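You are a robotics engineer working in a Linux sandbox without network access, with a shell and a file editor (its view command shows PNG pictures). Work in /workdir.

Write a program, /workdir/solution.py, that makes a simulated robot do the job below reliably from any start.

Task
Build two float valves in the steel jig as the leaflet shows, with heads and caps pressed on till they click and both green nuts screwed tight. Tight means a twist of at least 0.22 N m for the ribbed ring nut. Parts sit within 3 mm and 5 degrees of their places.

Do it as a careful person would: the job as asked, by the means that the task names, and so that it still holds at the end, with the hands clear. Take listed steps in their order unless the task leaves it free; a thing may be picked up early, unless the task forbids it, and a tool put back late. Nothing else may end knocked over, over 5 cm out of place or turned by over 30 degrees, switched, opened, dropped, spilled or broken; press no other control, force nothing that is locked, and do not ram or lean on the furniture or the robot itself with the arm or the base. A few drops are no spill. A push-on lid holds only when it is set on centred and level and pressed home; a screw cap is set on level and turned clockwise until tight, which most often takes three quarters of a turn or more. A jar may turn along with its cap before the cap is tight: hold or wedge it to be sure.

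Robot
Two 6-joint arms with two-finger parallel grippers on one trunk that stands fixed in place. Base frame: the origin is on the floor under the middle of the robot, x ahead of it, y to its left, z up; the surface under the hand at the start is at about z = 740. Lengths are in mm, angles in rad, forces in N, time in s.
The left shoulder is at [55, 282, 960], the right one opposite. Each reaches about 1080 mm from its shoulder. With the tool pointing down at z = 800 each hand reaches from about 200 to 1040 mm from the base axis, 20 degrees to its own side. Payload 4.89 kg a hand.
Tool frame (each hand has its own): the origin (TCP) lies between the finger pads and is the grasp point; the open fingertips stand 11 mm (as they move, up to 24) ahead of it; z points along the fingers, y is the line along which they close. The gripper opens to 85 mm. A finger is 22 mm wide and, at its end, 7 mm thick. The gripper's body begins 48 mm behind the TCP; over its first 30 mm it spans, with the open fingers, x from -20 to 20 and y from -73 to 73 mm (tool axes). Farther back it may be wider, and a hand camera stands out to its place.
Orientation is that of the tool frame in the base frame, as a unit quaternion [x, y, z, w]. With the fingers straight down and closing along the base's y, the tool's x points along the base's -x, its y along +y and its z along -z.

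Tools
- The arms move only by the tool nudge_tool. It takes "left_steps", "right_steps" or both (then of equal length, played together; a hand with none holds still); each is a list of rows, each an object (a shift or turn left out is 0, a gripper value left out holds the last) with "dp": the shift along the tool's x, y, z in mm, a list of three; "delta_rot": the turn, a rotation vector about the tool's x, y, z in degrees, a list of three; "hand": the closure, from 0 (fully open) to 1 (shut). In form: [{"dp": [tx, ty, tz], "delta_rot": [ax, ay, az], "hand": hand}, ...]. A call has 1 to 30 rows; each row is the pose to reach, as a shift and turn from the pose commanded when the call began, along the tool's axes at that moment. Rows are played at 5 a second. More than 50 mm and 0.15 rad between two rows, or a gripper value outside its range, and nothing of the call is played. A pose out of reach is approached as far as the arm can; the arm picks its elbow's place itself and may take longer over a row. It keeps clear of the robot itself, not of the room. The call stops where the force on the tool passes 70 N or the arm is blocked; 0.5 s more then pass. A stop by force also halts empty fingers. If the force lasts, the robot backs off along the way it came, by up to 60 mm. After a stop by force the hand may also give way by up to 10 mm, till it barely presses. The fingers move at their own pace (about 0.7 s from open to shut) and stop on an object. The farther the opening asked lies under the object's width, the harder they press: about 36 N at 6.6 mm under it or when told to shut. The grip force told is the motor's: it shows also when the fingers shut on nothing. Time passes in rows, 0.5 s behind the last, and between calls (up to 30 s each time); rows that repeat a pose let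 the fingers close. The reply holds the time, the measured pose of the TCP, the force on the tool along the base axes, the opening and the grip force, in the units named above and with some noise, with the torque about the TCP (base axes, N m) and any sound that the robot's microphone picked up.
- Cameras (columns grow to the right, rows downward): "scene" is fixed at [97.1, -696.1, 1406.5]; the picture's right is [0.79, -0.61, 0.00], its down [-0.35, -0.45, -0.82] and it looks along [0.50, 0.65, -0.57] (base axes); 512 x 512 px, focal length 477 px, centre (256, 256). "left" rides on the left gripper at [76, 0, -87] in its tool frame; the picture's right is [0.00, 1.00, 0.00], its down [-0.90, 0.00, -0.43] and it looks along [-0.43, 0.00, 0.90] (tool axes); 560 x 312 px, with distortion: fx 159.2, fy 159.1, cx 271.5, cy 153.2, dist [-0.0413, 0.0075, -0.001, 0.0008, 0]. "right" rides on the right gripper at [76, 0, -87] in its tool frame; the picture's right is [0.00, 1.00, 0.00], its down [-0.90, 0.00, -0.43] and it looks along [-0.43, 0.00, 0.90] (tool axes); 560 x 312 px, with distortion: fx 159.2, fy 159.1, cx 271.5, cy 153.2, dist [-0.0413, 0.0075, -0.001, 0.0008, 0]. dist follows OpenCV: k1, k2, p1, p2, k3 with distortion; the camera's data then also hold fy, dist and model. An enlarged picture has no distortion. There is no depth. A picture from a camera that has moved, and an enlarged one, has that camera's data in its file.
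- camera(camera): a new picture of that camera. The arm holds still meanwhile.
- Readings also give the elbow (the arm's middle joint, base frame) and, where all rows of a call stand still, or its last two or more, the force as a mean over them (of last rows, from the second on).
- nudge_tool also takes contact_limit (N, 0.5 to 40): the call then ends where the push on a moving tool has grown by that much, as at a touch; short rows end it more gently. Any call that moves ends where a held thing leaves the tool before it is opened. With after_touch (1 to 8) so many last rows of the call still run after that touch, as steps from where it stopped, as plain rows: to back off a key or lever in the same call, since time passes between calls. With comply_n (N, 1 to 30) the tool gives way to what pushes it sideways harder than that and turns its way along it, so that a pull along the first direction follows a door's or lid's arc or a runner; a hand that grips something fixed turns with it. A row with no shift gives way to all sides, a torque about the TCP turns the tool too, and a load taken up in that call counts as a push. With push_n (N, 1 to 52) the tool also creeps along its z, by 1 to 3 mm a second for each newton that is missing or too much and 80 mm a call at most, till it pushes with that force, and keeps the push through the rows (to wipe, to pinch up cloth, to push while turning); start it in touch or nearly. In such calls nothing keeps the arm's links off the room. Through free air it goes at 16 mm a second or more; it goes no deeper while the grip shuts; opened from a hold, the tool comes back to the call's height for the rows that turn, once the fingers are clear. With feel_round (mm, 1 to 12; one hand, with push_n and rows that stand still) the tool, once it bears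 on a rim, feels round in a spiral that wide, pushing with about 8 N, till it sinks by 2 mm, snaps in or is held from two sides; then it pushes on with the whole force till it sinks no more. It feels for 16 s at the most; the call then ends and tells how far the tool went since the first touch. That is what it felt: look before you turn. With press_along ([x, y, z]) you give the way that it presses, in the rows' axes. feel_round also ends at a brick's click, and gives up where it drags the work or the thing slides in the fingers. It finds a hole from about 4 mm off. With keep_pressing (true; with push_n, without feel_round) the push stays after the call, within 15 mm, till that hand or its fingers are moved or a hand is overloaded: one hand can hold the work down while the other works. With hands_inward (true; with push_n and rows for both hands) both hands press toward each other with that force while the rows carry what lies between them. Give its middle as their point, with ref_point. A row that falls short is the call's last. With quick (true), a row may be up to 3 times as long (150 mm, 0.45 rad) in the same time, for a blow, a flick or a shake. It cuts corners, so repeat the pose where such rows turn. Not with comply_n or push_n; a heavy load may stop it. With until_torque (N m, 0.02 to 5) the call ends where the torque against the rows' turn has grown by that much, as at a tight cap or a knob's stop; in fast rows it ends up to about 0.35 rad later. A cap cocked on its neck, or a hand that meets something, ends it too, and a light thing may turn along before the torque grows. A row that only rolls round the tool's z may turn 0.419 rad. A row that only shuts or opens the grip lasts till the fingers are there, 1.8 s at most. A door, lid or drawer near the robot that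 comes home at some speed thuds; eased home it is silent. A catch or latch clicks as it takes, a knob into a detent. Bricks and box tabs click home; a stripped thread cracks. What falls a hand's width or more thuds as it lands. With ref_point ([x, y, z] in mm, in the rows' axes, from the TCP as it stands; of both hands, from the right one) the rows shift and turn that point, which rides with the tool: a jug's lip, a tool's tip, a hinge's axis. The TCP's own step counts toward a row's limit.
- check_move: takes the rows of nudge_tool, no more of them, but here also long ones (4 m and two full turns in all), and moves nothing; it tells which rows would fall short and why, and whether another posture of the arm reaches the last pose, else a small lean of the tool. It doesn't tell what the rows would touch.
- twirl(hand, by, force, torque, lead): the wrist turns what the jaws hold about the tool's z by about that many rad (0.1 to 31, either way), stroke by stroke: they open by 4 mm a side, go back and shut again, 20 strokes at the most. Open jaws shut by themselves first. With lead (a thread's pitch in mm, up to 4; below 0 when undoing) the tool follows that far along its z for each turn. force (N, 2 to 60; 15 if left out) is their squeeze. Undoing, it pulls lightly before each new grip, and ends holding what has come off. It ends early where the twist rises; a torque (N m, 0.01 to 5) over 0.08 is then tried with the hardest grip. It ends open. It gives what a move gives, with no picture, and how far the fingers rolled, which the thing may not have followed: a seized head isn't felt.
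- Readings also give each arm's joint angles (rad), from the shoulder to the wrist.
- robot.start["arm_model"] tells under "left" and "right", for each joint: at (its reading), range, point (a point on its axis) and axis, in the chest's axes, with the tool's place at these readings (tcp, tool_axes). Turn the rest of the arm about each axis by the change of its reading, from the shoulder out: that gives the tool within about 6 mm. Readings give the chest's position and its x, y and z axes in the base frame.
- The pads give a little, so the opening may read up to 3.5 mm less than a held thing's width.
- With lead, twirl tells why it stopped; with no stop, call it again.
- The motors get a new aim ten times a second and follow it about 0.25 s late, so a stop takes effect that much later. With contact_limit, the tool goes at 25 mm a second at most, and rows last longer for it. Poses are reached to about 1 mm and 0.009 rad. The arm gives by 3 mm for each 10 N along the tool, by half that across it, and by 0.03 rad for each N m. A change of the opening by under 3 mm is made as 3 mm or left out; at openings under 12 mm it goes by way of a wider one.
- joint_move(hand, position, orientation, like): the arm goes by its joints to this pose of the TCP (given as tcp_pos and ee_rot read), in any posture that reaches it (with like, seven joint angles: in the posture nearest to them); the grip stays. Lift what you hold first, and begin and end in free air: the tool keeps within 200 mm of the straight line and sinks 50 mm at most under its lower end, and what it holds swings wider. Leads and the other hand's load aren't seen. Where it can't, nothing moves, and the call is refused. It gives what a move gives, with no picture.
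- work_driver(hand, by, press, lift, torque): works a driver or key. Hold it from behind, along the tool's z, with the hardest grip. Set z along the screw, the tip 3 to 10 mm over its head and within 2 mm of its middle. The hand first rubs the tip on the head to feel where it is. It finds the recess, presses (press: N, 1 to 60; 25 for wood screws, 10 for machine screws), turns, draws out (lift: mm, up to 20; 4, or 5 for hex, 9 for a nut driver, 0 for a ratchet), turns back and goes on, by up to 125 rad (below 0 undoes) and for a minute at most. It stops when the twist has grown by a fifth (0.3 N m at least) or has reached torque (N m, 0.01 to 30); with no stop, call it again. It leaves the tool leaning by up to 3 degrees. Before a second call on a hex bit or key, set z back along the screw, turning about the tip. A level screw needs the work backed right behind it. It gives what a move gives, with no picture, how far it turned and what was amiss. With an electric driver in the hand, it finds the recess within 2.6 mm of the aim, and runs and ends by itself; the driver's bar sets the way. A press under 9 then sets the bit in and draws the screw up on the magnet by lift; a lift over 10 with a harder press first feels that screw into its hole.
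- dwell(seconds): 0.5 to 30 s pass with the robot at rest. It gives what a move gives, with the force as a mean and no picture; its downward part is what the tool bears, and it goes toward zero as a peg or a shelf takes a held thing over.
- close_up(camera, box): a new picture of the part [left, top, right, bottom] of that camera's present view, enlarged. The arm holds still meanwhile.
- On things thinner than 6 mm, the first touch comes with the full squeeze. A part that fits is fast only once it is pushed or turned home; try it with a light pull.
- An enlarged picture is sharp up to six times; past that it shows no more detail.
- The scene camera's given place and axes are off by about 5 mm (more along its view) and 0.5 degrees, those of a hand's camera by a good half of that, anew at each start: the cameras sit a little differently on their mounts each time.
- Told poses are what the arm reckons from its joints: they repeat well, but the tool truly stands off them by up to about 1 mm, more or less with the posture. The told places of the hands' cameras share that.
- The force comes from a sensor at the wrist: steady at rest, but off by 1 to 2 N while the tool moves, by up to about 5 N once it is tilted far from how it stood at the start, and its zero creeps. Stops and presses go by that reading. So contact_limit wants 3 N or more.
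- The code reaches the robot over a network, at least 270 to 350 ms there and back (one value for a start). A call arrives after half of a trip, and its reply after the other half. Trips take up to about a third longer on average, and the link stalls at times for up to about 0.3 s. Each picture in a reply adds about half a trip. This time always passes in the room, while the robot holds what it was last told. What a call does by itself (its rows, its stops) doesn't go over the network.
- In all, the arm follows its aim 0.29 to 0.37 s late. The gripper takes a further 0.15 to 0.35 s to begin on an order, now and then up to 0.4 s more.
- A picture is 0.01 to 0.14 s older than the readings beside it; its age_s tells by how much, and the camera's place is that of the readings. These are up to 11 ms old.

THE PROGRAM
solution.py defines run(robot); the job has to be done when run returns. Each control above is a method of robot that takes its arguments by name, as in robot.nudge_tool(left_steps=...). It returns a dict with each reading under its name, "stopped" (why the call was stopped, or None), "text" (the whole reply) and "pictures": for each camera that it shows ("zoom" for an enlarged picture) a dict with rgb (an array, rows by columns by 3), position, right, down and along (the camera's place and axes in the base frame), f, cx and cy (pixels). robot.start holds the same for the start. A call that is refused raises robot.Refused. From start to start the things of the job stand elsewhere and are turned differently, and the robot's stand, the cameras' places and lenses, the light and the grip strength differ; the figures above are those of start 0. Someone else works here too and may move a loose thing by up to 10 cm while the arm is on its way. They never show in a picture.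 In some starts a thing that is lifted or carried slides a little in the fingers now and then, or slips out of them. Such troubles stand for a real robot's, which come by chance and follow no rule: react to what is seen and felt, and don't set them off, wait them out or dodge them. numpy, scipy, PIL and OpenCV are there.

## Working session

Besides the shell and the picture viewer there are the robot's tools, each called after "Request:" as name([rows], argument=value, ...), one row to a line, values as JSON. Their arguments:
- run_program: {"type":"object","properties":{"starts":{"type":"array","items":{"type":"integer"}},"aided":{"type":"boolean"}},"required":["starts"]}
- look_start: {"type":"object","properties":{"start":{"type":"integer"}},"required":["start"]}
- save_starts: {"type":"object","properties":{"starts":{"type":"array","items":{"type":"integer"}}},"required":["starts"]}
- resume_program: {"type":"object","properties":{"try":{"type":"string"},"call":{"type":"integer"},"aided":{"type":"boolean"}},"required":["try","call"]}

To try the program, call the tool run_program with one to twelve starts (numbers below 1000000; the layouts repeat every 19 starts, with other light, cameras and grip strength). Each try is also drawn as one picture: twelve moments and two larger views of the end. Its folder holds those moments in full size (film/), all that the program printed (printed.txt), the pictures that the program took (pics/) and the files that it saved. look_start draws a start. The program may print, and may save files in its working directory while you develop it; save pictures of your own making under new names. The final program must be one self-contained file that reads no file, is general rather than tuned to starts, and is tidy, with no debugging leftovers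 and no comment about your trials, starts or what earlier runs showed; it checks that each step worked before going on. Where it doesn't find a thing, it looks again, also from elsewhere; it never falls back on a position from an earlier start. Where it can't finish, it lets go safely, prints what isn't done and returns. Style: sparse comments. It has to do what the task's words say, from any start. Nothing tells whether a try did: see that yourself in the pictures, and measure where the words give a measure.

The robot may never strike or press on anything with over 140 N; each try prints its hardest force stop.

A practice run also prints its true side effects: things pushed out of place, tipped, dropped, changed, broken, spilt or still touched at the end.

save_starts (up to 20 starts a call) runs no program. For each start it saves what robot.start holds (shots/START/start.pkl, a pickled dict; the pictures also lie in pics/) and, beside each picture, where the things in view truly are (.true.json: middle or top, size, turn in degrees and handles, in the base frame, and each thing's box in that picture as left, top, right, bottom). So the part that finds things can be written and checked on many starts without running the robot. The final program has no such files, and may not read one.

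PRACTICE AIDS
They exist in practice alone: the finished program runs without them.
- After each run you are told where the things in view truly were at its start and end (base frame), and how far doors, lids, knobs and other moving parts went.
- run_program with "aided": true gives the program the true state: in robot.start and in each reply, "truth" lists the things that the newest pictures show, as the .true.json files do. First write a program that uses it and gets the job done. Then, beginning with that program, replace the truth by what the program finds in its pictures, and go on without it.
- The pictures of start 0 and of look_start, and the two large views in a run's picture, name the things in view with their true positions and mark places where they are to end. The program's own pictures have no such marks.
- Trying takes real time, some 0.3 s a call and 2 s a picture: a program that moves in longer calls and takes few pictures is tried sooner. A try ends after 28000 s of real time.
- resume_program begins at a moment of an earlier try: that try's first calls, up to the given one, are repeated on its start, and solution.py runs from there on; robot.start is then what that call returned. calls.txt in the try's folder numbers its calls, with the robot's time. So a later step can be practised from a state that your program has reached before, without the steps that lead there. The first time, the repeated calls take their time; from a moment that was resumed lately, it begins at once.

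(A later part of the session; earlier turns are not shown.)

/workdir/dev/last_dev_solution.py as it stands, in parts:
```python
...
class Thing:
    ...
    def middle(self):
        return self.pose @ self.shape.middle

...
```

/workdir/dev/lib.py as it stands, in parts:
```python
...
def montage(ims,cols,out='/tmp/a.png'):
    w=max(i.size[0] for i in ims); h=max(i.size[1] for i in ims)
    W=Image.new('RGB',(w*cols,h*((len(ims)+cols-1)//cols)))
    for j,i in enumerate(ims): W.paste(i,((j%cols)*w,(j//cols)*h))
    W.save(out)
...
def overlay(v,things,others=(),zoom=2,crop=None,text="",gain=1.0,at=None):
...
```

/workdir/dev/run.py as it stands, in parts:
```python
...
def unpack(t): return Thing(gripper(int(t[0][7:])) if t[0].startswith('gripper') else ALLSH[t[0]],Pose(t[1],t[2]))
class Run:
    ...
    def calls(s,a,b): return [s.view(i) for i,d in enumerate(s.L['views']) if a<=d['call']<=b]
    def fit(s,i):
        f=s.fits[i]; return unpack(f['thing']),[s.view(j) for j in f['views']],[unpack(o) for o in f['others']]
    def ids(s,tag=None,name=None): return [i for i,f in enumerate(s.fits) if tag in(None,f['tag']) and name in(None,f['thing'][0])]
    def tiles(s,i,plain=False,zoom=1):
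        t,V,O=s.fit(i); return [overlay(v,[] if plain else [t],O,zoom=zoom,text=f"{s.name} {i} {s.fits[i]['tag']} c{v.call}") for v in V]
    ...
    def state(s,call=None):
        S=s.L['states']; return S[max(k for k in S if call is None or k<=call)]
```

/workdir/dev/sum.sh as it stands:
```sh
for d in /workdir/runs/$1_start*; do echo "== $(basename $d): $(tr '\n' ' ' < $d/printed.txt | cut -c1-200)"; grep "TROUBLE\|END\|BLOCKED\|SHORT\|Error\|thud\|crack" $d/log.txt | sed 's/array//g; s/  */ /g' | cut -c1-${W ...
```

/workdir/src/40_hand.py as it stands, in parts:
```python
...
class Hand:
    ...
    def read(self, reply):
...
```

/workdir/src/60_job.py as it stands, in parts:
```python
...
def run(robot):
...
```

Request:
run_program(starts=[76,78,79,80,82,83,85,86,87,88,89,90])

```text
start 76: the program ran to its end; ended at 1822 s after 1168 calls; force stops 0; side effects: none; picture: runs/047_start76/film.png
truly, at the start (base frame, mm): riser tube middle [718.0, 323.0, 833.0], turned -90.0 degrees; height collar middle [610.0, 253.0, 758.0], turned -67.0 degrees; float guard middle [718.0, 238.0, 764.0], turned -90.0 degrees; ring float middle [718.0, 150.0, 771.0], turned -90.0 degrees; inlet filter middle [507.0, 111.0, 768.0], turned 148.0 degrees; rubber diaphragm middle [561.0, 351.0, 753.0], turned -36.0 degrees; pilot insert middle [545.0, 266.0, 759.0], turned -90.0 degrees; riser tube middle [747.0, -243.0, 831.0], turned -41.0 degrees; height collar middle [648.0, -301.0, 758.0], turned -89.0 degrees; float guard middle [718.0, -312.0, 764.0], turned -90.0 degrees; ring float middle [750.0, -385.0, 771.0], turned 115.0 degrees; inlet filter middle [503.0, -280.0, 768.0], turned 92.0 degrees; rubber diaphragm middle [497.0,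 -219.0, 753.0], turned -171.0 degrees; pilot insert middle [545.0, -284.0, 759.0], turned -90.0 degrees; spout head middle [630.0, 156.0, 772.0], turned -90.0 degrees; ribbed ring nut middle [630.0, 320.0, 754.0], turned -90.0 degrees
truly, at the end (base frame, mm): riser tube middle [610.0, 20.0, 842.0], turned -86.0 degrees; height collar middle [610.0, 20.0, 818.0], turned -78.0 degrees; float guard middle [609.0, 20.0, 848.0], turned -86.0 degrees; ring float middle [611.0, 20.0, 859.0], turned -91.0 degrees; inlet filter middle [610.0, 21.0, 917.0], turned 148.0 degrees; rubber diaphragm middle [611.0, 21.0, 959.0], turned -95.0 degrees; pilot insert middle [610.0, 20.0, 970.0], turned -91.0 degrees; riser tube middle [610.0, -100.0, 842.0], turned -30.0 degrees; height collar middle [609.0, -100.0, 818.0], turned -101.0 degrees; float guard middle [609.0, -100.0, 848.0], turned -80.0 degrees; ring float middle [609.0, -100.0, 859.0], turned 114.0 degrees; inlet filter middle [610.0, -100.0, 917.0], turned 96.0 degrees; rubber diaphragm middle [609.0, -101.0, 959.0], turned -176.0 degrees; pilot insert middle [610.0, -100.0, 970.0], turned -98.0 degrees; spout head middle [610.0, 13.0, 935.0], turned -91.0 degrees; ribbed ring nut middle [610.0, 20.0, 960.0], turned -87.0 degrees
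The left valve has all its parts.
The right valve has all its parts.

start 78: the program ran to its end; ended at 1913 s after 1171 calls; force stops 0; side effects: none; picture: runs/047_start78/film.png
truly, at the start (base frame, mm): riser tube middle [891.0, 341.0, 757.0], turned 89.0 degrees; height collar middle [656.0, 221.0, 758.0], turned 166.0 degrees; float guard middle [718.0, 238.0, 764.0], turned -90.0 degrees; ring float middle [718.0, 150.0, 771.0], turned -90.0 degrees; inlet filter middle [571.0, 158.0, 768.0], turned -22.0 degrees; rubber diaphragm middle [520.0, 343.0, 753.0], turned 101.0 degrees; pilot insert middle [545.0, 266.0, 759.0], turned -90.0 degrees; riser tube middle [750.0, -242.0, 831.0], turned 19.0 degrees; height collar middle [603.0, -314.0, 758.0], turned 19.0 degrees; float guard middle [718.0, -312.0, 764.0], turned -90.0 degrees; ring float middle [735.0, -422.0, 771.0], turned 162.0 degrees; inlet filter middle [461.0, -335.0, 748.0], turned 109.0 degrees; rubber diaphragm middle [489.0, -224.0, 751.0], turned 89.0 degrees; pilot insert middle [577.0, -392.0, 759.0], turned -1.0 degrees; spout head middle [642.0, 361.0, 762.0], turned 116.0 degrees; ribbed ring nut middle [508.0, 103.0, 752.0], turned -178.0 degrees
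truly, at the end (base frame, mm): riser tube middle [610.0, 20.0, 842.0], turned 90.0 degrees; height collar middle [610.0, 20.0, 818.0], turned 171.0 degrees; float guard middle [611.0, 21.0, 848.0], turned -83.0 degrees; ring float middle [610.0, 20.0, 859.0], turned -77.0 degrees; inlet filter middle [611.0, 20.0, 917.0], turned -42.0 degrees; rubber diaphragm middle [610.0, 20.0, 959.0], turned 135.0 degrees; pilot insert middle [610.0, 19.0, 970.0], turned -92.0 degrees; riser tube middle [610.0, -100.0, 842.0], turned 28.0 degrees; height collar middle [610.0, -101.0, 818.0], turned 38.0 degrees; float guard middle [610.0, -100.0, 848.0], turned -91.0 degrees; ring float middle [610.0, -101.0, 859.0], turned 167.0 degrees; pilot insert middle [610.0, -100.0, 970.0], turned -4.0 degrees; spout head middle [610.0, 13.0, 935.0], turned -90.0 degrees; ribbed ring nut middle [610.0, 20.0, 960.0], turned 95.0 degrees; dust cap middle [610.0, 19.0, 979.0], turned -84.0 degrees; spout head middle [610.0, -107.0, 935.0], turned -90.0 degrees
The left valve has all its parts.
The right valve has all its parts.

start 79: the program ran to its end; ended at 1091 s after 790 calls; force stops 0; side effects: none; picture: runs/047_start79/film.png
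truly, at the start (base frame, mm): riser tube middle [718.0, 323.0, 833.0], turned -90.0 degrees; height collar middle [630.0, 240.0, 758.0], turned -90.0 degrees; float guard middle [718.0, 238.0, 764.0], turned -90.0 degrees; ring float middle [739.0, 154.0, 771.0], turned 83.0 degrees; inlet filter middle [543.0, 115.0, 768.0], turned -116.0 degrees; rubber diaphragm middle [468.0, 307.0, 747.0], turned 93.0 degrees; pilot insert middle [545.0, 266.0, 759.0], turned -90.0 degrees; riser tube middle [817.0, -219.0, 809.0], turned 88.0 degrees; height collar middle [630.0, -310.0, 758.0], turned -90.0 degrees; float guard middle [751.0, -305.0, 764.0], turned -111.0 degrees; ring float middle [718.0, -400.0, 771.0], turned -90.0 degrees; inlet filter middle [531.0, -431.0, 768.0], turned 162.0 degrees; rubber diaphragm middle [531.0, -200.0, 756.0], turned 90.0 degrees; pilot insert middle [545.0, -284.0, 759.0], turned -90.0 degrees; spout head middle [619.0, 108.0, 762.0], turned -99.0 degrees; ribbed ring nut middle [649.0, 345.0, 754.0], turned 166.0 degrees
truly, at the end (base frame, mm): riser tube middle [610.0, 20.0, 842.0], turned -90.0 degrees; height collar middle [610.0, 20.0, 818.0], turned -95.0 degrees; float guard middle [610.0, 20.0, 848.0], turned -81.0 degrees; ring float middle [611.0, 20.0, 859.0], turned 81.0 degrees; inlet filter middle [555.0, 92.0, 748.0], turned -59.0 degrees; rubber diaphragm middle [468.0, 307.0, 747.0], turned 93.0 degrees; pilot insert middle [545.0, 266.0, 759.0], turned -90.0 degrees; riser tube middle [610.0, -100.0, 842.0], turned 147.0 degrees; height collar middle [610.0, -100.0, 818.0], turned -121.0 degrees; float guard middle [610.0, -100.0, 848.0], turned -112.0 degrees; ring float middle [611.0, -100.0, 859.0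], turned -90.0 degrees; inlet filter middle [610.0, -100.0, 917.0], turned 105.0 degrees; rubber diaphragm middle [530.0, -200.0, 756.0], turned 90.0 degrees; pilot insert middle [545.0, -284.0, 759.0], turned -90.0 degrees; spout head middle [619.0, 108.0, 762.0], turned -99.0 degrees; ribbed ring nut middle [649.0, 345.0, 754.0], turned 166.0 degrees
The job isn't done: there is no way to grip the filter.
The left valve isn't done: it lacks the filter; it lacks the head; it lacks the diaphragm; it lacks the insert; it lacks the nut; it lacks the cap.
The right valve isn't done: it lacks the head; it lacks the diaphragm; it lacks the insert; it lacks the nut; it lacks the cap.

start 80: the program ran to its end; ended at 1817 s after 1152 calls; force stops 0; side effects: none; picture: runs/047_start80/film.png
truly, at the start (base frame, mm): riser tube middle [801.0, 319.0, 831.0], turned -23.0 degrees; height collar middle [680.0, 240.0, 758.0], turned -90.0 degrees; float guard middle [821.0, 228.0, 762.0], turned -148.0 degrees; ring float middle [806.0, 132.0, 771.0], turned 144.0 degrees; inlet filter middle [729.0, 132.0, 768.0], turned 1.0 degrees; rubber diaphragm middle [547.0, 333.0, 752.0], turned -78.0 degrees; pilot insert middle [595.0, 266.0, 759.0], turned -90.0 degrees; riser tube middle [801.0, -260.0, 831.0], turned -72.0 degrees; height collar middle [669.0, -334.0, 758.0], turned -173.0 degrees; float guard middle [752.0, -330.0, 764.0], turned 1.0 degrees; ring float middle [827.0, -349.0, 768.0], turned -85.0 degrees; inlet filter middle [540.0, -469.0, 748.0], turned 147.0 degrees; rubber diaphragm middle [595.0, -222.0, 759.0], turned -90.0 degrees; pilot insert middle [595.0, -284.0, 759.0], turned -90.0 degrees; spout head middle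 [680.0, 156.0, 772.0], turned -90.0 degrees; ribbed ring nut middle [680.0, 320.0, 754.0], turned -90.0 degrees
truly, at the end (base frame, mm): riser tube middle [660.0, 20.0, 842.0], turned 27.0 degrees; height collar middle [660.0, 20.0, 818.0], turned -59.0 degrees; float guard middle [660.0, 20.0, 848.0], turned -149.0 degrees; ring float middle [660.0, 20.0, 859.0], turned 142.0 degrees; inlet filter middle [660.0, 20.0, 917.0], turned -12.0 degrees; rubber diaphragm middle [660.0, 19.0, 959.0], turned -77.0 degrees; pilot insert middle [660.0, 19.0, 970.0], turned -92.0 degrees; riser tube middle [660.0, -101.0, 842.0], turned -30.0 degrees; height collar middle [660.0, -100.0, 818.0], turned -119.0 degrees; float guard middle [660.0, -100.0, 848.0], turned 6.0 degrees; ring float middle [660.0, -101.0, 859.0], turned -82.0 degrees; rubber diaphragm middle [660.0, -100.0, 959.0], turned -87.0 degrees; pilot insert middle [660.0, -100.0, 970.0], turned -91.0 degrees; spout head middle [660.0, 12.0, 935.0], turned -90.0 degrees; ribbed ring nut middle [661.0, 19.0, 960.0], turned -101.0 degrees; dust cap middle [661.0, 19.0, 979.0], turned -122.0 degrees
The left valve has all its parts.
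The right valve has all its parts.

start 82: the program ran to its end; ended at 1829 s after 1202 calls; force stops 0; side effects: none; picture: runs/047_start82/film.png
truly, at the start (base frame, mm): riser tube middle [760.0, 444.0, 757.0], turned 162.0 degrees; height collar middle [628.0, 203.0, 758.0], turned -120.0 degrees; float guard middle [718.0, 188.0, 764.0], turned -90.0 degrees; ring float middle [720.0, 72.0, 771.0], turned -118.0 degrees; inlet filter middle [491.0, 108.0, 762.0], turned -149.0 degrees; rubber diaphragm middle [491.0, 285.0, 751.0], turned 63.0 degrees; pilot insert middle [561.0, 237.0, 759.0], turned 134.0 degrees; riser tube middle [750.0, -284.0, 831.0], turned -84.0 degrees; height collar middle [630.0, -360.0, 758.0], turned -90.0 degrees; float guard middle [718.0, -362.0, 764.0], turned -90.0 degrees; ring float middle [702.0, -480.0, 771.0], turned 90.0 degrees; inlet filter middle [502.0, -400.0, 768.0], turned -127.0 degrees; rubber diaphragm middle [545.0, -272.0, 759.0], turned -90.0 degrees; pilot insert middle [545.0, -334.0, 759.0], turned -90.0 degrees; spout head middle [630.0, 106.0, 772.0], turned -90.0 degrees; ribbed ring nut middle [630.0, 270.0, 754.0], turned -90.0 degrees
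truly, at the end (base frame, mm): riser tube middle [610.0, -30.0, 842.0], turned 151.0 degrees; height collar middle [610.0, -31.0, 818.0], turned -153.0 degrees; float guard middle [609.0, -30.0, 848.0], turned -86.0 degrees; ring float middle [610.0, -30.0, 859.0], turned -116.0 degrees; inlet filter middle [610.0, -31.0, 917.0], turned -145.0 degrees; rubber diaphragm middle [610.0, -31.0, 959.0], turned 61.0 degrees; pilot insert middle [610.0, -31.0, 970.0], turned 109.0 degrees; riser tube middle [610.0, -150.0, 842.0], turned -30.0 degrees; height collar middle [610.0, -151.0, 818.0], turned -123.0 degrees; float guard middle [611.0, -151.0, 848.0], turned -87.0 degrees; ring float middle [609.0, -151.0, 859.0], turned 92.0 degrees; rubber diaphragm middle [610.0, -150.0, 959.0], turned -90.0 degrees; pilot insert middle [610.0, -151.0, 970.0], turned -93.0 degrees; spout head middle [610.0, -37.0, 935.0], turned -90.0 degrees; ribbed ring nut middle [611.0, -31.0, 960.0], turned -102.0 degrees; dust cap middle [610.0, -31.0, 979.0], turned -5.0 degrees
The left valve has all its parts.
The right valve has all its parts.

start 83: the program ran to its end; ended at 1825 s after 1191 calls; force stops 0; side effects: none; picture: runs/047_start83/film.png
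truly, at the start (base frame, mm): riser tube middle [757.0, 292.0, 831.0], turned -19.0 degrees; height collar middle [630.0, 190.0, 758.0], turned -90.0 degrees; float guard middle [772.0, 193.0, 762.0], turned -59.0 degrees; ring float middle [705.0, 85.0, 771.0], turned -119.0 degrees; inlet filter middle [541.0, 21.0, 748.0], turned -15.0 degrees; rubber diaphragm middle [462.0, 279.0, 747.0], turned 7.0 degrees; pilot insert middle [545.0, 216.0, 759.0], turned -90.0 degrees; riser tube middle [709.0, -252.0, 831.0], turned -176.0 degrees; height collar middle [644.0, -355.0, 758.0], turned -92.0 degrees; float guard middle [716.0, -355.0, 764.0], turned -106.0 degrees; ring float middle [766.0, -494.0, 769.0], turned 17.0 degrees; inlet filter middle [491.0, -432.0, 762.0], turned 149.0 degrees; rubber diaphragm middle [560.0, -241.0, 756.0], turned 69.0 degrees; pilot insert middle [559.0, -326.0, 759.0], turned -92.0 degrees; spout head middle [630.0, 106.0, 772.0], turned -90.0 degrees; ribbed ring nut middle [616.0, 313.0, 754.0], turned -37.0 degrees
truly, at the end (base frame, mm): riser tube middle [610.0, -30.0, 842.0], turned 34.0 degrees; height collar middle [610.0, -31.0, 818.0], turned -46.0 degrees; float guard middle [610.0, -29.0, 848.0], turned -48.0 degrees; ring float middle [610.0, -30.0, 859.0], turned -114.0 degrees; inlet filter middle [610.0, -29.0, 917.0], turned 57.0 degrees; rubber diaphragm middle [609.0, -30.0, 959.0], turned 11.0 degrees; pilot insert middle [610.0, -30.0, 969.0], turned -88.0 degrees; riser tube middle [610.0, -150.0, 842.0], turned -152.0 degrees; height collar middle [610.0, -150.0, 818.0], turned -123.0 degrees; float guard middle [610.0, -150.0, 848.0], turned -102.0 degrees; ring float middle [611.0, -150.0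, 859.0], turned 56.0 degrees; inlet filter middle [610.0, -150.0, 917.0], turned 152.0 degrees; rubber diaphragm middle [610.0, -150.0, 959.0], turned 40.0 degrees; pilot insert middle [611.0, -150.0, 970.0], turned -104.0 degrees; spout head middle [610.0, -37.0, 935.0], turned -90.0 degrees; ribbed ring nut middle [610.0, -31.0, 960.0], turned -134.0 degrees
The left valve has all its parts.
The right valve has all its parts.

start 85: the program ran to its end; ended at 1737 s after 1101 calls; force stops 0; side effects: none; picture: runs/047_start85/film.png
truly, at the start (base frame, mm): riser tube middle [827.0, 160.0, 757.0], turned -128.0 degrees; height collar middle [644.0, 196.0, 758.0], turned 103.0 degrees; float guard middle [723.0, 182.0, 764.0], turned -90.0 degrees; ring float middle [739.0, 66.0, 771.0], turned -133.0 degrees; inlet filter middle [564.0, 68.0, 768.0], turned -43.0 degrees; rubber diaphragm middle [506.0, 340.0, 747.0], turned 40.0 degrees; pilot insert middle [577.0, 209.0, 759.0], turned 173.0 degrees; riser tube middle [718.0, -277.0, 833.0], turned -90.0 degrees; height collar middle [600.0, -358.0, 758.0], turned -74.0 degrees; float guard middle [694.0, -370.0, 764.0], turned -171.0 degrees; ring float middle [775.0, -445.0, 769.0], turned -1.0 degrees; inlet filter middle [504.0, -451.0, 768.0], turned 11.0 degrees; rubber diaphragm middle [569.0, -278.0, 756.0], turned -158.0 degrees; pilot insert middle [545.0, -334.0, 759.0], turned -90.0 degrees; spout head middle [635.0, 100.0, 772.0], turned -90.0 degrees; ribbed ring nut middle [624.0, 309.0, 753.0], turned 59.0 degrees
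truly, at the end (base frame, mm): riser tube middle [610.0, -30.0, 842.0], turned -150.0 degrees; height collar middle [610.0, -29.0, 818.0], turned 102.0 degrees; float guard middle [610.0, -29.0, 848.0], turned -83.0 degrees; ring float middle [610.0, -30.0, 859.0], turned -131.0 degrees; inlet filter middle [610.0, -30.0, 917.0], turned 12.0 degrees; rubber diaphragm middle [610.0, -30.0, 959.0], turned 43.0 degrees; pilot insert middle [610.0, -30.0, 970.0], turned 172.0 degrees; riser tube middle [610.0, -150.0, 842.0], turned -91.0 degrees; height collar middle [609.0, -150.0, 818.0], turned -63.0 degrees; float guard middle [610.0, -149.0, 848.0], turned -172.0 degrees; ring float middle [609.0, -150.0, 859.0], turned -11.0 degrees; rubber diaphragm middle [610.0, -151.0, 959.0], turned -144.0 degrees; pilot insert middle [610.0, -150.0, 970.0], turned -93.0 degrees; spout head middle [610.0, -37.0, 935.0], turned -90.0 degrees; ribbed ring nut middle [611.0, -30.0, 960.0], turned -48.0 degrees; dust cap middle [610.0, -30.0, 979.0], turned -168.0 degrees
The left valve has all its parts.
The right valve has all its parts.

start 86: the program ran to its end; ended at 2024 s after 1322 calls; force stops 0; side effects: none; picture: runs/047_start86/film.png
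truly, at the start (base frame, mm): riser tube middle [891.0, 329.0, 757.0], turned -88.0 degrees; height collar middle [604.0, 226.0, 758.0], turned -132.0 degrees; float guard middle [718.0, 238.0, 764.0], turned -90.0 degrees; ring float middle [771.0, 152.0, 769.0], turned 93.0 degrees; inlet filter middle [653.0, 102.0, 762.0], turned -2.0 degrees; rubber diaphragm middle [544.0, 364.0, 752.0], turned 55.0 degrees; pilot insert middle [545.0, 266.0, 759.0], turned -90.0 degrees; riser tube middle [701.0, -199.0, 831.0], turned -49.0 degrees; height collar middle [630.0, -310.0, 758.0], turned -90.0 degrees; float guard middle [493.0, -394.0, 763.0], turned -104.0 degrees; ring float middle [771.0, -439.0, 769.0], turned 41.0 degrees; inlet filter middle [572.0, -399.0, 768.0], turned -90.0 degrees; rubber diaphragm middle [513.0, -195.0, 753.0], turned 103.0 degrees; pilot insert middle [545.0, -284.0, 759.0], turned -90.0 degrees; spout head middle [582.0, 114.0, 762.0], turned -107.0 degrees; ribbed ring nut middle [626.0, 341.0, 754.0], turned -124.0 degrees
truly, at the end (base frame, mm): riser tube middle [611.0, 20.0, 842.0], turned -151.0 degrees; height collar middle [610.0, 20.0, 818.0], turned -128.0 degrees; float guard middle [611.0, 21.0, 848.0], turned -83.0 degrees; ring float middle [611.0, 20.0, 859.0], turned 97.0 degrees; inlet filter middle [610.0, 20.0, 917.0], turned -12.0 degrees; rubber diaphragm middle [610.0, 20.0, 959.0], turned 145.0 degrees; pilot insert middle [610.0, 20.0, 970.0], turned -90.0 degrees; riser tube middle [610.0, -101.0, 842.0], turned -30.0 degrees; height collar middle [611.0, -101.0, 818.0], turned -125.0 degrees; float guard middle [610.0, -101.0, 848.0], turned -103.0 degrees; ring float middle [611.0, -101.0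, 859.0], turned 41.0 degrees; inlet filter middle [611.0, -101.0, 917.0], turned -101.0 degrees; rubber diaphragm middle [610.0, -100.0, 959.0], turned 106.0 degrees; pilot insert middle [611.0, -100.0, 969.0], turned -106.0 degrees; spout head middle [611.0, 13.0, 935.0], turned -88.0 degrees; ribbed ring nut middle [610.0, 20.0, 960.0], turned -139.0 degrees
The left valve has all its parts.
The right valve has all its parts.

start 87: the program ran to its end; ended at 1971 s after 1183 calls; force stops 0; side effects: none; picture: runs/047_start87/film.png
truly, at the start (base frame, mm): riser tube middle [781.0, 371.0, 833.0], turned -91.0 degrees; height collar middle [706.0, 269.0, 758.0], turned 4.0 degrees; float guard middle [779.0, 286.0, 764.0], turned -91.0 degrees; ring float middle [775.0, 189.0, 771.0], turned 144.0 degrees; inlet filter middle [621.0, 201.0, 770.0], turned 43.0 degrees; rubber diaphragm middle [507.0, 293.0, 747.0], turned -167.0 degrees; pilot insert middle [607.0, 318.0, 759.0], turned -91.0 degrees; riser tube middle [940.0, -176.0, 757.0], turned -83.0 degrees; height collar middle [704.0, -252.0, 758.0], turned 20.0 degrees; float guard middle [786.0, -265.0, 764.0], turned -82.0 degrees; ring float middle [768.0, -350.0, 771.0], turned -90.0 degrees; inlet filter middle [574.0, -255.0, 768.0], turned -76.0 degrees; rubber diaphragm middle [608.0, -141.0, 753.0], turned -178.0 degrees; pilot insert middle [579.0, -205.0, 759.0], turned -163.0 degrees; spout head middle [689.0, 206.0, 772.0], turned -91.0 degrees; ribbed ring nut middle [679.0, 375.0, 754.0], turned 37.0 degrees
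truly, at the end (base frame, mm): riser tube middle [660.0, 70.0, 842.0], turned -86.0 degrees; height collar middle [660.0, 70.0, 818.0], turned -30.0 degrees; float guard middle [659.0, 70.0, 848.0], turned -86.0 degrees; ring float middle [660.0, 71.0, 859.0], turned 150.0 degrees; inlet filter middle [660.0, 70.0, 917.0], turned 22.0 degrees; rubber diaphragm middle [660.0, 69.0, 959.0], turned -168.0 degrees; pilot insert middle [660.0, 70.0, 970.0], turned -77.0 degrees; riser tube middle [660.0, -50.0, 842.0], turned -92.0 degrees; height collar middle [660.0, -50.0, 818.0], turned 38.0 degrees; float guard middle [659.0, -50.0, 848.0], turned -95.0 degrees; ring float middle [660.0, -51.0, 859.0], turned -90.0 degrees; inlet filter middle [660.0, -50.0, 917.0], turned -76.0 degrees; rubber diaphragm middle [661.0, -50.0, 959.0], turned 137.0 degrees; pilot insert middle [661.0, -51.0, 970.0], turned 123.0 degrees; spout head middle [660.0, 63.0, 935.0], turned -91.0 degrees; ribbed ring nut middle [660.0, 69.0, 960.0], turned 29.0 degrees
The left valve has all its parts.
The right valve has all its parts.

start 88: the program ran to its end; ended at 1816 s after 1131 calls; force stops 0; side effects: none; picture: runs/047_start88/film.png
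truly, at the start (base frame, mm): riser tube middle [681.0, 321.0, 831.0], turned 127.0 degrees; height collar middle [630.0, 240.0, 758.0], turned -90.0 degrees; float guard middle [718.0, 238.0, 764.0], turned -90.0 degrees; ring float middle [755.0, 106.0, 769.0], turned 157.0 degrees; inlet filter middle [570.0, 150.0, 768.0], turned 129.0 degrees; rubber diaphragm middle [495.0, 337.0, 752.0], turned -120.0 degrees; pilot insert middle [545.0, 266.0, 759.0], turned -90.0 degrees; riser tube middle [747.0, -173.0, 825.0], turned -148.0 degrees; height collar middle [630.0, -310.0, 758.0], turned -90.0 degrees; float guard middle [736.0, -301.0, 764.0], turned -176.0 degrees; ring float middle [738.0, -422.0, 771.0], turned 38.0 degrees; inlet filter middle [575.0, -479.0, 748.0], turned 17.0 degrees; rubber diaphragm middle [543.0, -186.0, 752.0], turned -176.0 degrees; pilot insert middle [545.0, -284.0, 759.0], turned -90.0 degrees; spout head middle [630.0, 156.0, 772.0], turned -90.0 degrees; ribbed ring nut middle [497.0, 165.0, 754.0], turned -66.0 degrees
truly, at the end (base frame, mm): riser tube middle [610.0, 20.0, 842.0], turned 149.0 degrees; height collar middle [610.0, 19.0, 818.0], turned -123.0 degrees; float guard middle [610.0, 19.0, 848.0], turned -91.0 degrees; ring float middle [609.0, 19.0, 859.0], turned 160.0 degrees; inlet filter middle [610.0, 19.0, 917.0], turned 112.0 degrees; rubber diaphragm middle [609.0, 18.0, 959.0], turned -125.0 degrees; pilot insert middle [610.0, 19.0, 969.0], turned -77.0 degrees; riser tube middle [610.0, -100.0, 842.0], turned -146.0 degrees; height collar middle [611.0, -100.0, 818.0], turned -49.0 degrees; float guard middle [611.0, -100.0, 848.0], turned -170.0 degrees; ring float middle [611.0, -100.0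, 859.0], turned 43.0 degrees; rubber diaphragm middle [610.0, -100.0, 959.0], turned 113.0 degrees; pilot insert middle [611.0, -100.0, 969.0], turned -88.0 degrees; spout head middle [610.0, 12.0, 935.0], turned -90.0 degrees; ribbed ring nut middle [610.0, 19.0, 960.0], turned -77.0 degrees; dust cap middle [610.0, 19.0, 979.0], turned -87.0 degrees
The left valve has all its parts.
The right valve has all its parts.

start 89: the program ran to its end; ended at 1740 s after 1110 calls; force stops 0; side effects: none; picture: runs/047_start89/film.png
truly, at the start (base frame, mm): riser tube middle [806.0, 358.0, 831.0], turned -142.0 degrees; height collar middle [696.0, 260.0, 758.0], turned 84.0 degrees; float guard middle [864.0, 235.0, 764.0], turned 162.0 degrees; ring float middle [821.0, 96.0, 769.0], turned 72.0 degrees; inlet filter middle [791.0, 224.0, 768.0], turned -6.0 degrees; rubber diaphragm middle [583.0, 292.0, 747.0], turned 111.0 degrees; pilot insert middle [645.0, 266.0, 759.0], turned -90.0 degrees; riser tube middle [824.0, -192.0, 831.0], turned 48.0 degrees; height collar middle [740.0, -292.0, 758.0], turned -175.0 degrees; float guard middle [842.0, -304.0, 764.0], turned -122.0 degrees; ring float middle [806.0, -407.0, 771.0], turned 10.0 degrees; inlet filter middle [602.0, -274.0, 768.0], turned -5.0 degrees; rubber diaphragm middle [627.0, -213.0, 759.0], turned -89.0 degrees; pilot insert middle [653.0, -274.0, 759.0], turned -25.0 degrees; spout head middle [730.0, 156.0, 772.0], turned -90.0 degrees; ribbed ring nut middle [705.0, 335.0, 754.0], turned 131.0 degrees
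truly, at the end (base frame, mm): riser tube middle [710.0, 20.0, 842.0], turned -90.0 degrees; height collar middle [710.0, 19.0, 818.0], turned 86.0 degrees; float guard middle [710.0, 20.0, 848.0], turned 169.0 degrees; ring float middle [710.0, 20.0, 859.0], turned 79.0 degrees; inlet filter middle [710.0, 20.0, 917.0], turned -6.0 degrees; rubber diaphragm middle [709.0, 19.0, 959.0], turned 114.0 degrees; pilot insert middle [710.0, 20.0, 970.0], turned -93.0 degrees; riser tube middle [710.0, -100.0, 842.0], turned 88.0 degrees; height collar middle [710.0, -101.0, 818.0], turned -167.0 degrees; float guard middle [710.0, -100.0, 848.0], turned -121.0 degrees; ring float middle [709.0, -101.0, 859.0], turned 9.0 degrees; inlet filter middle [710.0, -100.0, 917.0], turned -3.0 degrees; rubber diaphragm middle [711.0, -100.0, 959.0], turned -92.0 degrees; pilot insert middle [711.0, -100.0, 969.0], turned -27.0 degrees; spout head middle [710.0, 13.0, 935.0], turned -90.0 degrees; ribbed ring nut middle [710.0, 19.0, 960.0], turned 117.0 degrees
The left valve has all its parts.
The right valve has all its parts.

start 90: the program ran to its end; ended at 1735 s after 1135 calls; force stops 0; side effects: none; picture: runs/047_start90/film.png
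truly, at the start (base frame, mm): riser tube middle [747.0, 357.0, 831.0], turned -88.0 degrees; height collar middle [659.0, 193.0, 758.0], turned -99.0 degrees; float guard middle [745.0, 266.0, 764.0], turned 95.0 degrees; ring float middle [742.0, 173.0, 771.0], turned 54.0 degrees; inlet filter middle [524.0, 115.0, 768.0], turned -97.0 degrees; rubber diaphragm middle [569.0, 362.0, 753.0], turned -114.0 degrees; pilot insert middle [553.0, 268.0, 759.0], turned -87.0 degrees; riser tube middle [718.0, -227.0, 833.0], turned -90.0 degrees; height collar middle [630.0, -310.0, 758.0], turned -90.0 degrees; float guard middle [718.0, -312.0, 764.0], turned -90.0 degrees; ring float middle [711.0, -384.0, 771.0], turned -2.0 degrees; inlet filter middle [740.0, -183.0, 762.0], turned -179.0 degrees; rubber diaphragm middle [545.0, -222.0, 759.0], turned -90.0 degrees; pilot insert middle [572.0, -306.0, 759.0], turned 34.0 degrees; spout head middle [646.0, 133.0, 763.0], turned 178.0 degrees; ribbed ring nut middle [630.0, 346.0, 754.0], turned 97.0 degrees
truly, at the end (base frame, mm): riser tube middle [610.0, 20.0, 842.0], turned -86.0 degrees; height collar middle [610.0, 20.0, 818.0], turned -143.0 degrees; float guard middle [610.0, 21.0, 848.0], turned 103.0 degrees; ring float middle [610.0, 20.0, 859.0], turned 54.0 degrees; inlet filter middle [610.0, 20.0, 917.0], turned -95.0 degrees; rubber diaphragm middle [610.0, 20.0, 959.0], turned -139.0 degrees; pilot insert middle [610.0, 20.0, 970.0], turned -81.0 degrees; riser tube middle [610.0, -100.0, 842.0], turned -94.0 degrees; height collar middle [611.0, -101.0, 818.0], turned -130.0 degrees; float guard middle [611.0, -100.0, 848.0], turned -127.0 degrees; ring float middle [610.0, -100.0, 859.0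], turned -5.0 degrees; inlet filter middle [610.0, -100.0, 917.0], turned 159.0 degrees; rubber diaphragm middle [611.0, -101.0, 959.0], turned -94.0 degrees; pilot insert middle [611.0, -102.0, 969.0], turned 34.0 degrees; spout head middle [610.0, 13.0, 935.0], turned -91.0 degrees; ribbed ring nut middle [610.0, 20.0, 960.0], turned 92.0 degrees
The left valve has all its parts.
The right valve has all its parts.
```

```bash
cd /workdir; W=150 bash dev/sum.sh 047 | grep -v END | sed 's/The left valve has all its parts. The right valve has all its parts./OK/' | cut -c1-160 | head -60; grep -c "CHECK" runs/047_*/log.txt | grep -v ":0"; grep -c "rock" runs/047_*/log.txt | grep -v ":0"; grep "slant" runs/047_*/log.txt | cut -c1-140
```

```text
== 047_start76: OK 
[553 762s] TROUBLE the head slipped from the fingers
[889 1220s] TROUBLE the nut slipped from the fingers
== 047_start78: OK 
[248 372s] TROUBLE the collar has gone from between the fingers
== 047_start79: The job isn't done: there is no way to grip the filter. The left valve isn't done: it lacks the filter; it lacks the head; it lacks the diaphrag
[236 321s] TROUBLE there is no way to grip the collar
[303 403s] TROUBLE there is no way to grip the collar
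[547 724s] TROUBLE the filter slipped from the fingers
[620 825s] TROUBLE there is no way to grip the filter
[644 862s] TROUBLE there is no way to grip the filter
[668 899s] TROUBLE there is no way to grip the filter
[692 936s] TROUBLE there is no way to grip the filter
[716 972s] TROUBLE there is no way to grip the filter
[740 1010s] TROUBLE there is no way to grip the filter
[764 1048s] TROUBLE there is no way to grip the filter
[788 1084s] TROUBLE there is no way to grip the filter
== 047_start80: OK 
[498 704s] TROUBLE the filter doesn't sit right on the left valve
== 047_start82: OK 
[576 791s] TROUBLE the filter doesn't sit right on the left valve
[623 848s] TROUBLE the filter doesn't sit right on the left valve
== 047_start83: OK 
[415 573s] TROUBLE the float has gone from its place
[448 613s] TROUBLE the fingers met something at the float
[800 1095s] TROUBLE the diaphragm has gone from its place
== 047_start85: OK 
== 047_start86: OK 
[580 808s] TROUBLE the filter doesn't sit right on the left valve
[627 866s] TROUBLE the filter doesn't sit right on the left valve
[671 920s] TROUBLE the filter doesn't sit right on the left valve
[1048 1436s] TROUBLE the nut has gone from its place
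== 047_start87: OK 
[238 367s] TROUBLE the collar has gone from between the fingers
[607 908s] TROUBLE the filter doesn't sit right on the left valve
== 047_start88: OK 
== 047_start89: OK 
[708 996s] TROUBLE the diaphragm has gone from its place
== 047_start90: OK 
[835 1126s] TROUBLE the insert has gone from its place
runs/047_start83/log.txt:[824 1125s] grip right diaphragm slant 8 24.5 [ 558.6 -236.4  777.3] 35.51 13.55
runs/047_start88/log.txt:[753 1072s] grip right diaphragm slant 8 24.5 [ 542.  -179.6  773.3] 70.9 12.05
```

```bash
cd /workdir; n=$(grep -n "TROUBLE" runs/047_start79/log.txt | head -1 | cut -d: -f1); tail -n +$((n-22)) runs/047_start79/log.txt | grep -v " way \|STATE" | sed 's/array//g; s/  */ /g' | cut -c1-190 | head -50
```

```text
[208 286s] flats 762.73 4.7
[209 288s] flats 763.03 5.4
[210 289s] flats 763.13 5.0
[211 290s] flats 763.22 4.8
[212 292s] flats 763.12 3.8
[213 293s] flats 762.82 4.7
[214 294s] flats 762.52 2.5
[215 296s] reply left [ 610.6 -100.7 931.1] F [ 0.6 -0.4 1.3] open 22.1 stopped in row 4 (left hand): the force on the tool changed by as much as was asked; the commanded pose now li 
[216 297s] flats 762.42 5.7
[217 299s] flats 762.32 4.9
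[218 300s] flats 759.92 -0.8
[219 302s] reply left [ 610.5 -100.9 925.5] F [ 0.4 -0.6 1.2] open 22.1 stopped in row 5 (left hand): the force on the tool changed by as much as was asked; the commanded pose now li 
[220 304s] let go left [ 610.5 -100.9 925.4] 13.5 [ 0.5 -0.4 0.6]
[227 310s] fit 12 inspect tube [ 609.7 -100.8 842. ] tilt 0.14 support 0.65 latest 0.65
[227 310s] inspect tube right [-0.1 -0.3 0. ] 0.65 free [-0. -0. 0.2] 0.16 0.65
[236 321s] fit 13 locate collar [630. 239.2 758.6] tilt 178.77 support 0.7 latest 0.72
[262 349s] fit 14 locate collar [ 630. -310.8 758.1] tilt 1.73 support 0.66 latest 0.67
[262 349s] grip right collar top 16 46.8 [ 630.5 -310.5 777. ] 35.55 1.73
[267 356s] fit 15 take collar [ 629.9 -310.9 758.4] tilt 1.57 support 0.72 latest 0.71
[275 367s] fit 16 mate tube [ 609.9 -100.8 842. ] tilt 0.02 support 0.67 latest 0.68
[275 367s] mate [ 609.9 -100.6 927. ] [ 609.9 -100.8 927. ]
[276 367s] fit 17 hold collar [ 655.1 -125.7 963. ] tilt 1.06 support 0.77 latest 0.77
[276 367s] in hand [ 0.4 0. 31.3] [ 0.2 -0.1 31.1] 1.3
[284 383s] set on collar right bottom [ 609.5 -101.5 849.9] seat 806 drop 44.0 [ 0.8 0.3 -0.3]
[285 385s] let go right [ 610.4 -101.7 881. ] 13.4 [ 0.6 0.2 -0.4]
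[292 392s] fit 18 inspect collar [ 609.8 -100.9 818. ] tilt 0.11 support 0.62 latest 0.61
[292 392s] inspect collar right [-0.1 -0.1 -0. ] 0.62 free [ 0. 0. -0.3] 0.55 0.65
[303 403s] fit 19 locate collar [630.1 239.4 758.2] tilt 178.7 support 0.7 latest 0.68
[327 427s] fit 20 locate collar [629.9 239.2 758.7] tilt 1.22 support 0.76 latest 0.73
[327 427s] grip left collar top 16 46.8 [630.3 239.3 777.6] 1.8 1.22
[335 438s] fit 21 take collar [629.9 239.2 758.7] tilt 1.12 support 0.76 latest 0.7
[343 448s] fit 22 mate tube [609.5 19.1 842.1] tilt 0.12 support 0.65 latest 0.63
[343 448s] mate [610. 19.5 927. ] [609.6 19.2 927.1]
[344 448s] fit 23 hold collar [653.8 -5.7 964.3] tilt 1.0 support 0.72 latest 0.72
[344 448s] in hand [-0.5 0. 31.3] [-0.3 0. 31.9] 1.08
[349 459s] set on collar left bottom [610. 18.9 848.7] seat 806 drop 43.0 [ 0.1 -0.3 0.3]
[350 461s] let go left [610.4 19. 880.5] 13.0 [ 0.2 -0.5 0. ]
[357 468s] fit 24 inspect collar [609.8 19.5 818. ] tilt 0.06 support 0.65 latest 0.62
[357 468s] inspect collar left [ 0.1 0.3 -0. ] 0.65 free [-0. -0. -0.4] 0.67 0.65
[368 483s] fit 25 locate guard [ 751. -305.7 763.5] tilt 0.0 support 0.78 latest 0.77
[368 483s] grip right guard top 18 70 [ 751. -305.7 782.9] -1.0 0.0
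[376 494s] fit 26 take guard [ 751. -305.6 763.8] tilt 0.41 support 0.77 latest 0.7
[384 504s] fit 27 mate tube [ 609.7 -100.8 842. ] tilt 0.07 support 0.62 latest 0.61
[384 504s] mate [ 609.9 -100.8 927. ] [ 609.8 -100.8 927. ]
[385 504s] fit 28 hold guard [ 654.5 -125.7 970.2] tilt 0.12 support 0.73 latest 0.73
[385 504s] in hand [ 1. 0. 37.4] [ 1.1 -0. 37.3] 0.25
[393 521s] set on guard right bottom [ 609. -101.4 842.8] seat 830 drop 13.0 [ 0.7 0. -0.4]
[394 522s] let go right [ 609.6 -101.1 880.2] 13.3 [ 0.3 0. -0.5]
[401 530s] fit 29 inspect guard [ 609.8 -101.3 848. ] tilt 0.23 support 0.65 latest 0.63
[401 530s] inspect guard right [-0. -0.5 0. ] 0.65 free [-0. 0. -0.] 0.6 0.64
```

```bash
cd /workdir; sed -n 165,321p src/30_find.py;  awk -F'[][ ]' '$2>=530 && $2<=625' runs/047_start79/log.txt | grep -v " way \|STATE" | sed 's/array//g; s/  */ /g' | cut -c1-190 | head -30
```

```text
            spot.append(thing)
    return spots


def alike(a, b):
    turned = a.shape is HEAD and angle(a.pose.R[:, 0], b.pose.R[:, 0]) > 45
    return not turned and 90 - abs(90 - angle(a.pose.axis, b.pose.axis)) < np.degrees(12 / a.shape.size)


def flipped(thing, views):
    other = Thing(thing.shape, thing.pose.turned(turn(thing.pose.R[:, 0], 180), thing.middle))
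    return slide(other, views, np.outer(np.arange(-11, 11.1), other.pose.axis))


def stood_up(thing, views):
    other = thing.stood_on([*thing.middle[:2], thing.cloud[:, 2].min() + 2])
    return slide(other, views, grid(*[np.arange(-4.5, 4.6, 1.5)] * 2, np.arange(-8, 8.1, 2)))


def spout_turned(head, views):
    """The head turned about its axis till its spout covers what is pale in all views."""
    rolls = np.arange(0, 360, 6)
    spout = np.vstack([line(a, b, 3) + Y * side for a, b in zip(HEAD.PATH[1:], HEAD.PATH[2:]) for side in (-3.5, 0, 3.5)])
    points = np.array([head.pose @ (spout @ turn(Z, roll).T) for roll in rolls])
    pale = np.mean([sample(view.share("pale"), view.project(points)) for view in views], axis=0)
    scores = (pale ** 2 * (points[..., 2] > TABLE)).mean(1)
    roll = rolls[(scores + np.roll(scores, 1) + np.roll(scores, -1)).argmax()]
    return Thing(HEAD, Pose(head.pose.p, head.pose.R @ turn(Z, roll)))


def seam(ring, views):
    """How plainly a float's seam shows at its place, which is nearer to the top."""
    ridges, out = [], circle(120)
    for view in views:
        facing = out[out @ unit((ring.pose.inv() @ view.camera.p) * [1, 1, 0]) > 0.6] * FLOAT.radius
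        tones = sample(view.tones, view.project(ring.pose @ (facing + np.arange(31, 36.5, 0.35)[:, None, None] * Z)))
        ridges.append(norm(tones[3:-3] - (tones[:-6] + tones[6:]) / 2, axis=-1).mean(1).max())
    return np.mean(ridges)


def pinned(disc, views):
    """Poses of a diaphragm that have its steel pin where the views show a bright dot amid black."""
    points, dots = disc.middle + grid(*[np.arange(-18, 18.1, 1.2)] * 3), 0
    for view in views:
        r = round(4.2 * view.f / norm(view.camera.p - disc.middle))
        light, ring = view.tones[..., 0], cv2.circle(np.zeros((2 * r + 1,) * 2, np.uint8), (r, r), r, 1)
        dots += sample(np.maximum(light - cv2.dilate(light, ring), 0), view.project(points)) / len(views)
    pin = points[dots >= 0.9 * dots.max()].mean(0)
    note('   pin', dots.max(), pin)
    axes = (Z, unit(pin - disc.pose @ (2 * Z))) if dots.max() > 0.45 else ()
    return [Thing(DIAPHRAGM, Pose(pin - axis * DIAPHRAGM.height, swing(Z, axis))) for axis in axes]


def leaning(tube, leaflet):
    """The poses in which a tube rests its top on the leaflet, from about the same foot."""
    foot = np.r_[tube.pose.p[:2], MAT + 4]
    gap = (leaflet.pose.inv() @ foot)[2] - 10
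    if not 5 < gap < TUBE.height - 5 or leaflet.distance(foot) > gap + 15:
        return []
    R = turn(Y, 90 + np.degrees(np.arcsin(gap / TUBE.height)))
    return [Thing(TUBE, Pose(foot, leaflet.pose.R @ turn(Z, aside) @ R)) for aside in range(-60, 61, 10)]


def best_fit(things, views, others=(), reach=5):
    """The best of some guesses at a thing's pose, either way up; things mostly stand upright."""
    def fitted(thing):
        return fit(thing, views, others, reach, freedom=(10, 10, 5, 20, 20, 30))

    def merit(thing):
        sunk = max(TABLE - 2 - thing.cloud[:, 2].min(), 0)
        return (thing.support - 0.25 + 0.05 * (thing.tilt < 28) - 0.05 * sunk) * np.sqrt(thing.expected)
    best = max(map(fitted, things), key=merit)
    if best.support < 0.3:
        return best
    things = [best, fitted(flipped(best, views))]
    if best.shape is CAP:
        return max(things, key=lambda cap: plainness(cap, views, others) + 2 * len(views) * (cap.tilt < 28))
    if best.shape is FLOAT:
        return max(things, key=lambda ring: seam(ring, views) * (1 + (ring.tilt < 28)) * (ring.support > 0.3))
    if best.shape is DIAPHRAGM:
        eye = unit(np.mean([view.camera.p for view in views], axis=0) - best.middle)
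        things = [fitted(disc) for disc in pinned(best, views)] or [disc for disc in things if disc.pose.axis @ eye < 0.4] or things
    if best.shape is HEAD:
        things += [fitted(spout_turned(thing, views)) for thing in things]
    return max(things, key=merit)


def find_again(thing, views, others):
    """A loose part near to where it was last seen; exactly upright on a level if the views agree."""
    best = best_fit([slide(thing.copy(), views, level_shifts(7), others), thing.copy()], views, others)
    if min(best.support, best.latest) < 0.58:
        leans = [Thing(thing.shape, thing.pose.turned(turn(axis, 150 / thing.shape.size + 4), thing.middle))
                 for axis in circle(6)]
        things = [slide(guess, views, level_shifts(12), others) for guess in [stood_up(thing, views), *leans]]
        best = best_fit([best, *things], views, others)
    for level in (MAT, TABLE, PLATE_TOP, MAT + 6):
        if best.tilt < 12 and abs(best.pose.p[2] - level) < 2.5:
            other = fit(best.stood_on([*best.middle[:2], level]), views, others, 2.5, (3, 3, 0.5, 0.01, 0.01, 10))
            if other.support > best.support - 0.03:
                return other
    return best


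def views_of_thing(thing, views, count=5):
    """The views that show most of a thing, from directions that differ."""
    seen = np.array([view.shows(thing.cloud[::23], 5).mean() for view in views])
    good = [view for view, part in zip(views, seen) if part > 0.6 * seen.max()]
    good.sort(key=lambda view: norm(view.camera.p - thing.middle))
    good = good[:count + 2]
    return [good[i] for i in spread(np.array([view.camera.p for view in good]), count)] if good else []


def overlap(a, b):
    near = norm(a.middle - b.middle) < a.shape.size + b.shape.size
    return near and max((a.distance(b.cloud) < 0.3).mean(), (b.distance(a.cloud) < 0.3).mean()) > 0.1


def evidence(view, colour, fixed):
    """Where a view shows a loose thing of that colour, and where it could tell."""
    known = 1 - view.covered([thing for thing in fixed if thing.shape.colour == colour])
    share = view.share(colour)
    if colour == "black":
        share = cv2.dilate(cv2.morphologyEx(share, cv2.MORPH_CLOSE, np.ones((13, 13))), np.ones((3, 3)))
    return np.dstack([share * known, known])


def candidates(shape, count, hull, views, fixed, rng):
    """Fitted poses of a shape at its likeliest places in a hull, each with a rating."""
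    layers = slice(2, 22 if shape is TUBE else 10)
    plan = ((hull.values[layers] * hull.known[layers]).max(0) > (0.65 if shape.colour == "pale" else 0.45)).astype(np.float32)
    near, wide = (cv2.blur(plan, (n, n)) for n in (3, int(shape.radius * 1.3) | 1))
    points = hull.places(((near > 0.6) & (wide < 0.9))[None])
    seeds = points[np.unique(points // max(shape.radius, 15), axis=0, return_index=True)[1]]
    for spot in guesses(shape, hull, seeds, rng)[:count] if len(seeds) else ():
        first, filling, seen = spot[0], spot[0].filling, views_of_thing(spot[0], views)
        spot += leaning(first, fixed[0]) if shape is TUBE else [stood_up(first, seen)]
        thing = best_fit(spot, seen, reach=9 if shape is TUBE else 5)
        yield thing.support + 0.4 * filling, thing


def find_parts(wanted, views, low, high, fixed, enough):
    """Looks in a box for the wanted shapes; `fixed` things, the leaflet first, are no such parts."""
    rng, found, wanted = np.random.default_rng(len(views)), [], list(wanted)
    for _ in range(2):
        rated = []
        for colour in sorted({shape.colour for shape in wanted}):
            shapes = [shape for shape in PARTS if shape in wanted and shape.colour == colour]
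            top = low[2] + 30 + 2 * max(shape.size for shape in shapes)
            hull = Hull(views, [evidence(view, colour, fixed + found) for view in views], low, np.r_[high[:2], top])
            for shape in shapes:
                rated += candidates(shape, 3 + wanted.count(shape), hull, views, fixed, rng)
        for rating, thing in sorted(rated, key=lambda pair: -pair[0]):
            if rating > enough(thing) and thing.shape in wanted and not any(overlap(thing, other) for other in found + fixed):
                found.append(thing)
                wanted.remove(thing.shape)
        note('rated', [(t.shape.name, t.middle.round(), round(t.tilt), round(r, 2)) for r, t in rated if r > 0.6])
    return found
[538 711s] fit 45 locate filter [543.3 114.4 768.2] tilt 0.0 support 0.69 latest 0.65
[538 711s] grip left filter top 9 25.4 [543.3 114.4 805.5] 87.45 0.0
[543 717s] fit 46 take filter [543.3 114.3 768.2] tilt 0.07 support 0.71 latest 0.66
[547 724s] reply left [573.8 95.4 912.6] F [ 1.1 -0.5 0.1] open 0.0 stopped in row 6 (left hand): the held thing left the tool; the commanded pose is now the measured one 
[547 724s] TROUBLE the filter slipped from the fingers
[562 740s] rated [('filter', ([555., 92., 749.]), 84, 1.17)]
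[562 740s] rated []
[562 740s] found [('filter', ([555., 92., 749.]), 84, 0.81)]
[573 759s] fit 47 locate filter [ 531.2 -431.8 768.4] tilt 0.0 support 0.73 latest 0.72
[573 759s] grip right filter top 9 25.4 [ 531.2 -431.8 805.7] 57.04 0.0
[579 767s] fit 48 take filter [ 531.1 -431.9 768.5] tilt 0.23 support 0.77 latest 0.76
[587 778s] fit 49 mate tube [ 609.7 -100.8 842.1] tilt 0.14 support 0.79 latest 0.77
[587 778s] mate [ 610.1 -100.7 927. ] [ 609.9 -100.8 927.1]
[588 778s] fit 50 hold filter [ 654.6 -125. 973.3] tilt 1.07 support 0.71 latest 0.71
[588 778s] in hand [-0.2 0. 58.5] [-0.7 0.6 59.1] 1.12
[596 791s] set on filter right bottom [ 610.2 -100. 895.2] seat 895 drop -1.0 [ 0.8 -0.8 3.6]
[597 792s] reply right [ 610.6 -100.6 954.3] F [ 1.4 -0.3 0.8] open 12.0 stopped in row 3 (right hand): the force on the tool changed by as much as was asked; the commanded pose now l 
[598 792s] fit 51 centre filter [ 610.5 -100.9 916.8] tilt 0.01 support 0.66 latest 0.66
[598 792s] off centre [73.4 -3.1] 0.59 0.66
[598 792s] at [ 6106. -1006. 9543.1]
[600 796s] reply right [ 610. -100.8 954.4] F [ 1.2 -0.2 0.3] open 12.0 stopped in row 4 (right hand): the force on the tool changed by as much as was asked; the commanded pose now l 
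[601 796s] fit 52 centre filter [ 609.6 -100.8 916.9] tilt 0.01 support 0.66 latest 0.66
[601 796s] off centre [ 2.3 -1.3] 0.59 0.66
[601 796s] at [ 6100. -1008. 9544.1]
[602 798s] let go right [ 610. -100.8 954.4] 13.5 [ 1.3 0. -0.2]
[609 805s] fit 53 inspect filter [ 610.1 -100.8 916.9] tilt 0.01 support 0.79 latest 0.78
[609 805s] inspect filter right [0.2 0. 0.1] 0.79 free [0. 0.1 0.3] 0.45 0.8
[609 805s] fit 54 centre filter [ 610.1 -100.8 917. ] tilt 0.02 support 0.8 latest 0.79
[609 805s] off centre [14. -4.7] 0.6 0.8
[620 825s] fit 55 locate filter [555.7 91.6 747.8] tilt 85.65 support 0.68 latest 0.62
```

```bash
cd /workdir; python - <<'EOF'
exec(open('/workdir/dev/run.py').read())
A=Run('047_start79'); i=A.ids('locate','filter')[-1]
V=A.calls(548,620)
t,W,O=A.fit(i)
montage(A.tiles(i)[:3]+[overlay(v,[t],O,zoom=1) for v in V[:3]],3)
print(t.middle,t.pose.axis,[(x[0],unpack(x).middle.round()) for x in A.state()['fixed']+A.state()['loose']])
EOF
```

```text
[555.75  91.62 747.8 ] [-0.81 -0.58  0.08] [('leaflet', array([ 886., -120.,  873.])), ('plate', array([610., -41., 745.])), ('holder1', array([ 545., -409.,  763.])), ('holder0', array([ 718., -228.,  764.])), ('holder2', array([ 545., -223.,  749.])), ('holder1', array([545., 141., 763.])), ('holder1', array([722., 318., 763.])), ('holder3', array([630., 163., 750.])), ('holder2', array([545., 327., 749.])), ('nut', array([649., 344., 754.])), ('nut', array([ 630., -231.,  755.])), ('cap', array([545., 203., 755.])), ('cap', array([ 545., -347.,  755.])), ('head', array([ 630., -388.,  772.])), ('insert', array([545., 265., 760.])), ('head', array([619., 112., 767.])), ('diaphragm', array([468., 307., 746.])), ('insert', array([ 545., -285.,  760.])), ('diaphragm', array([ 531., -201.,  756.])), ('filter',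 array([556.,  92., 748.]))]
```

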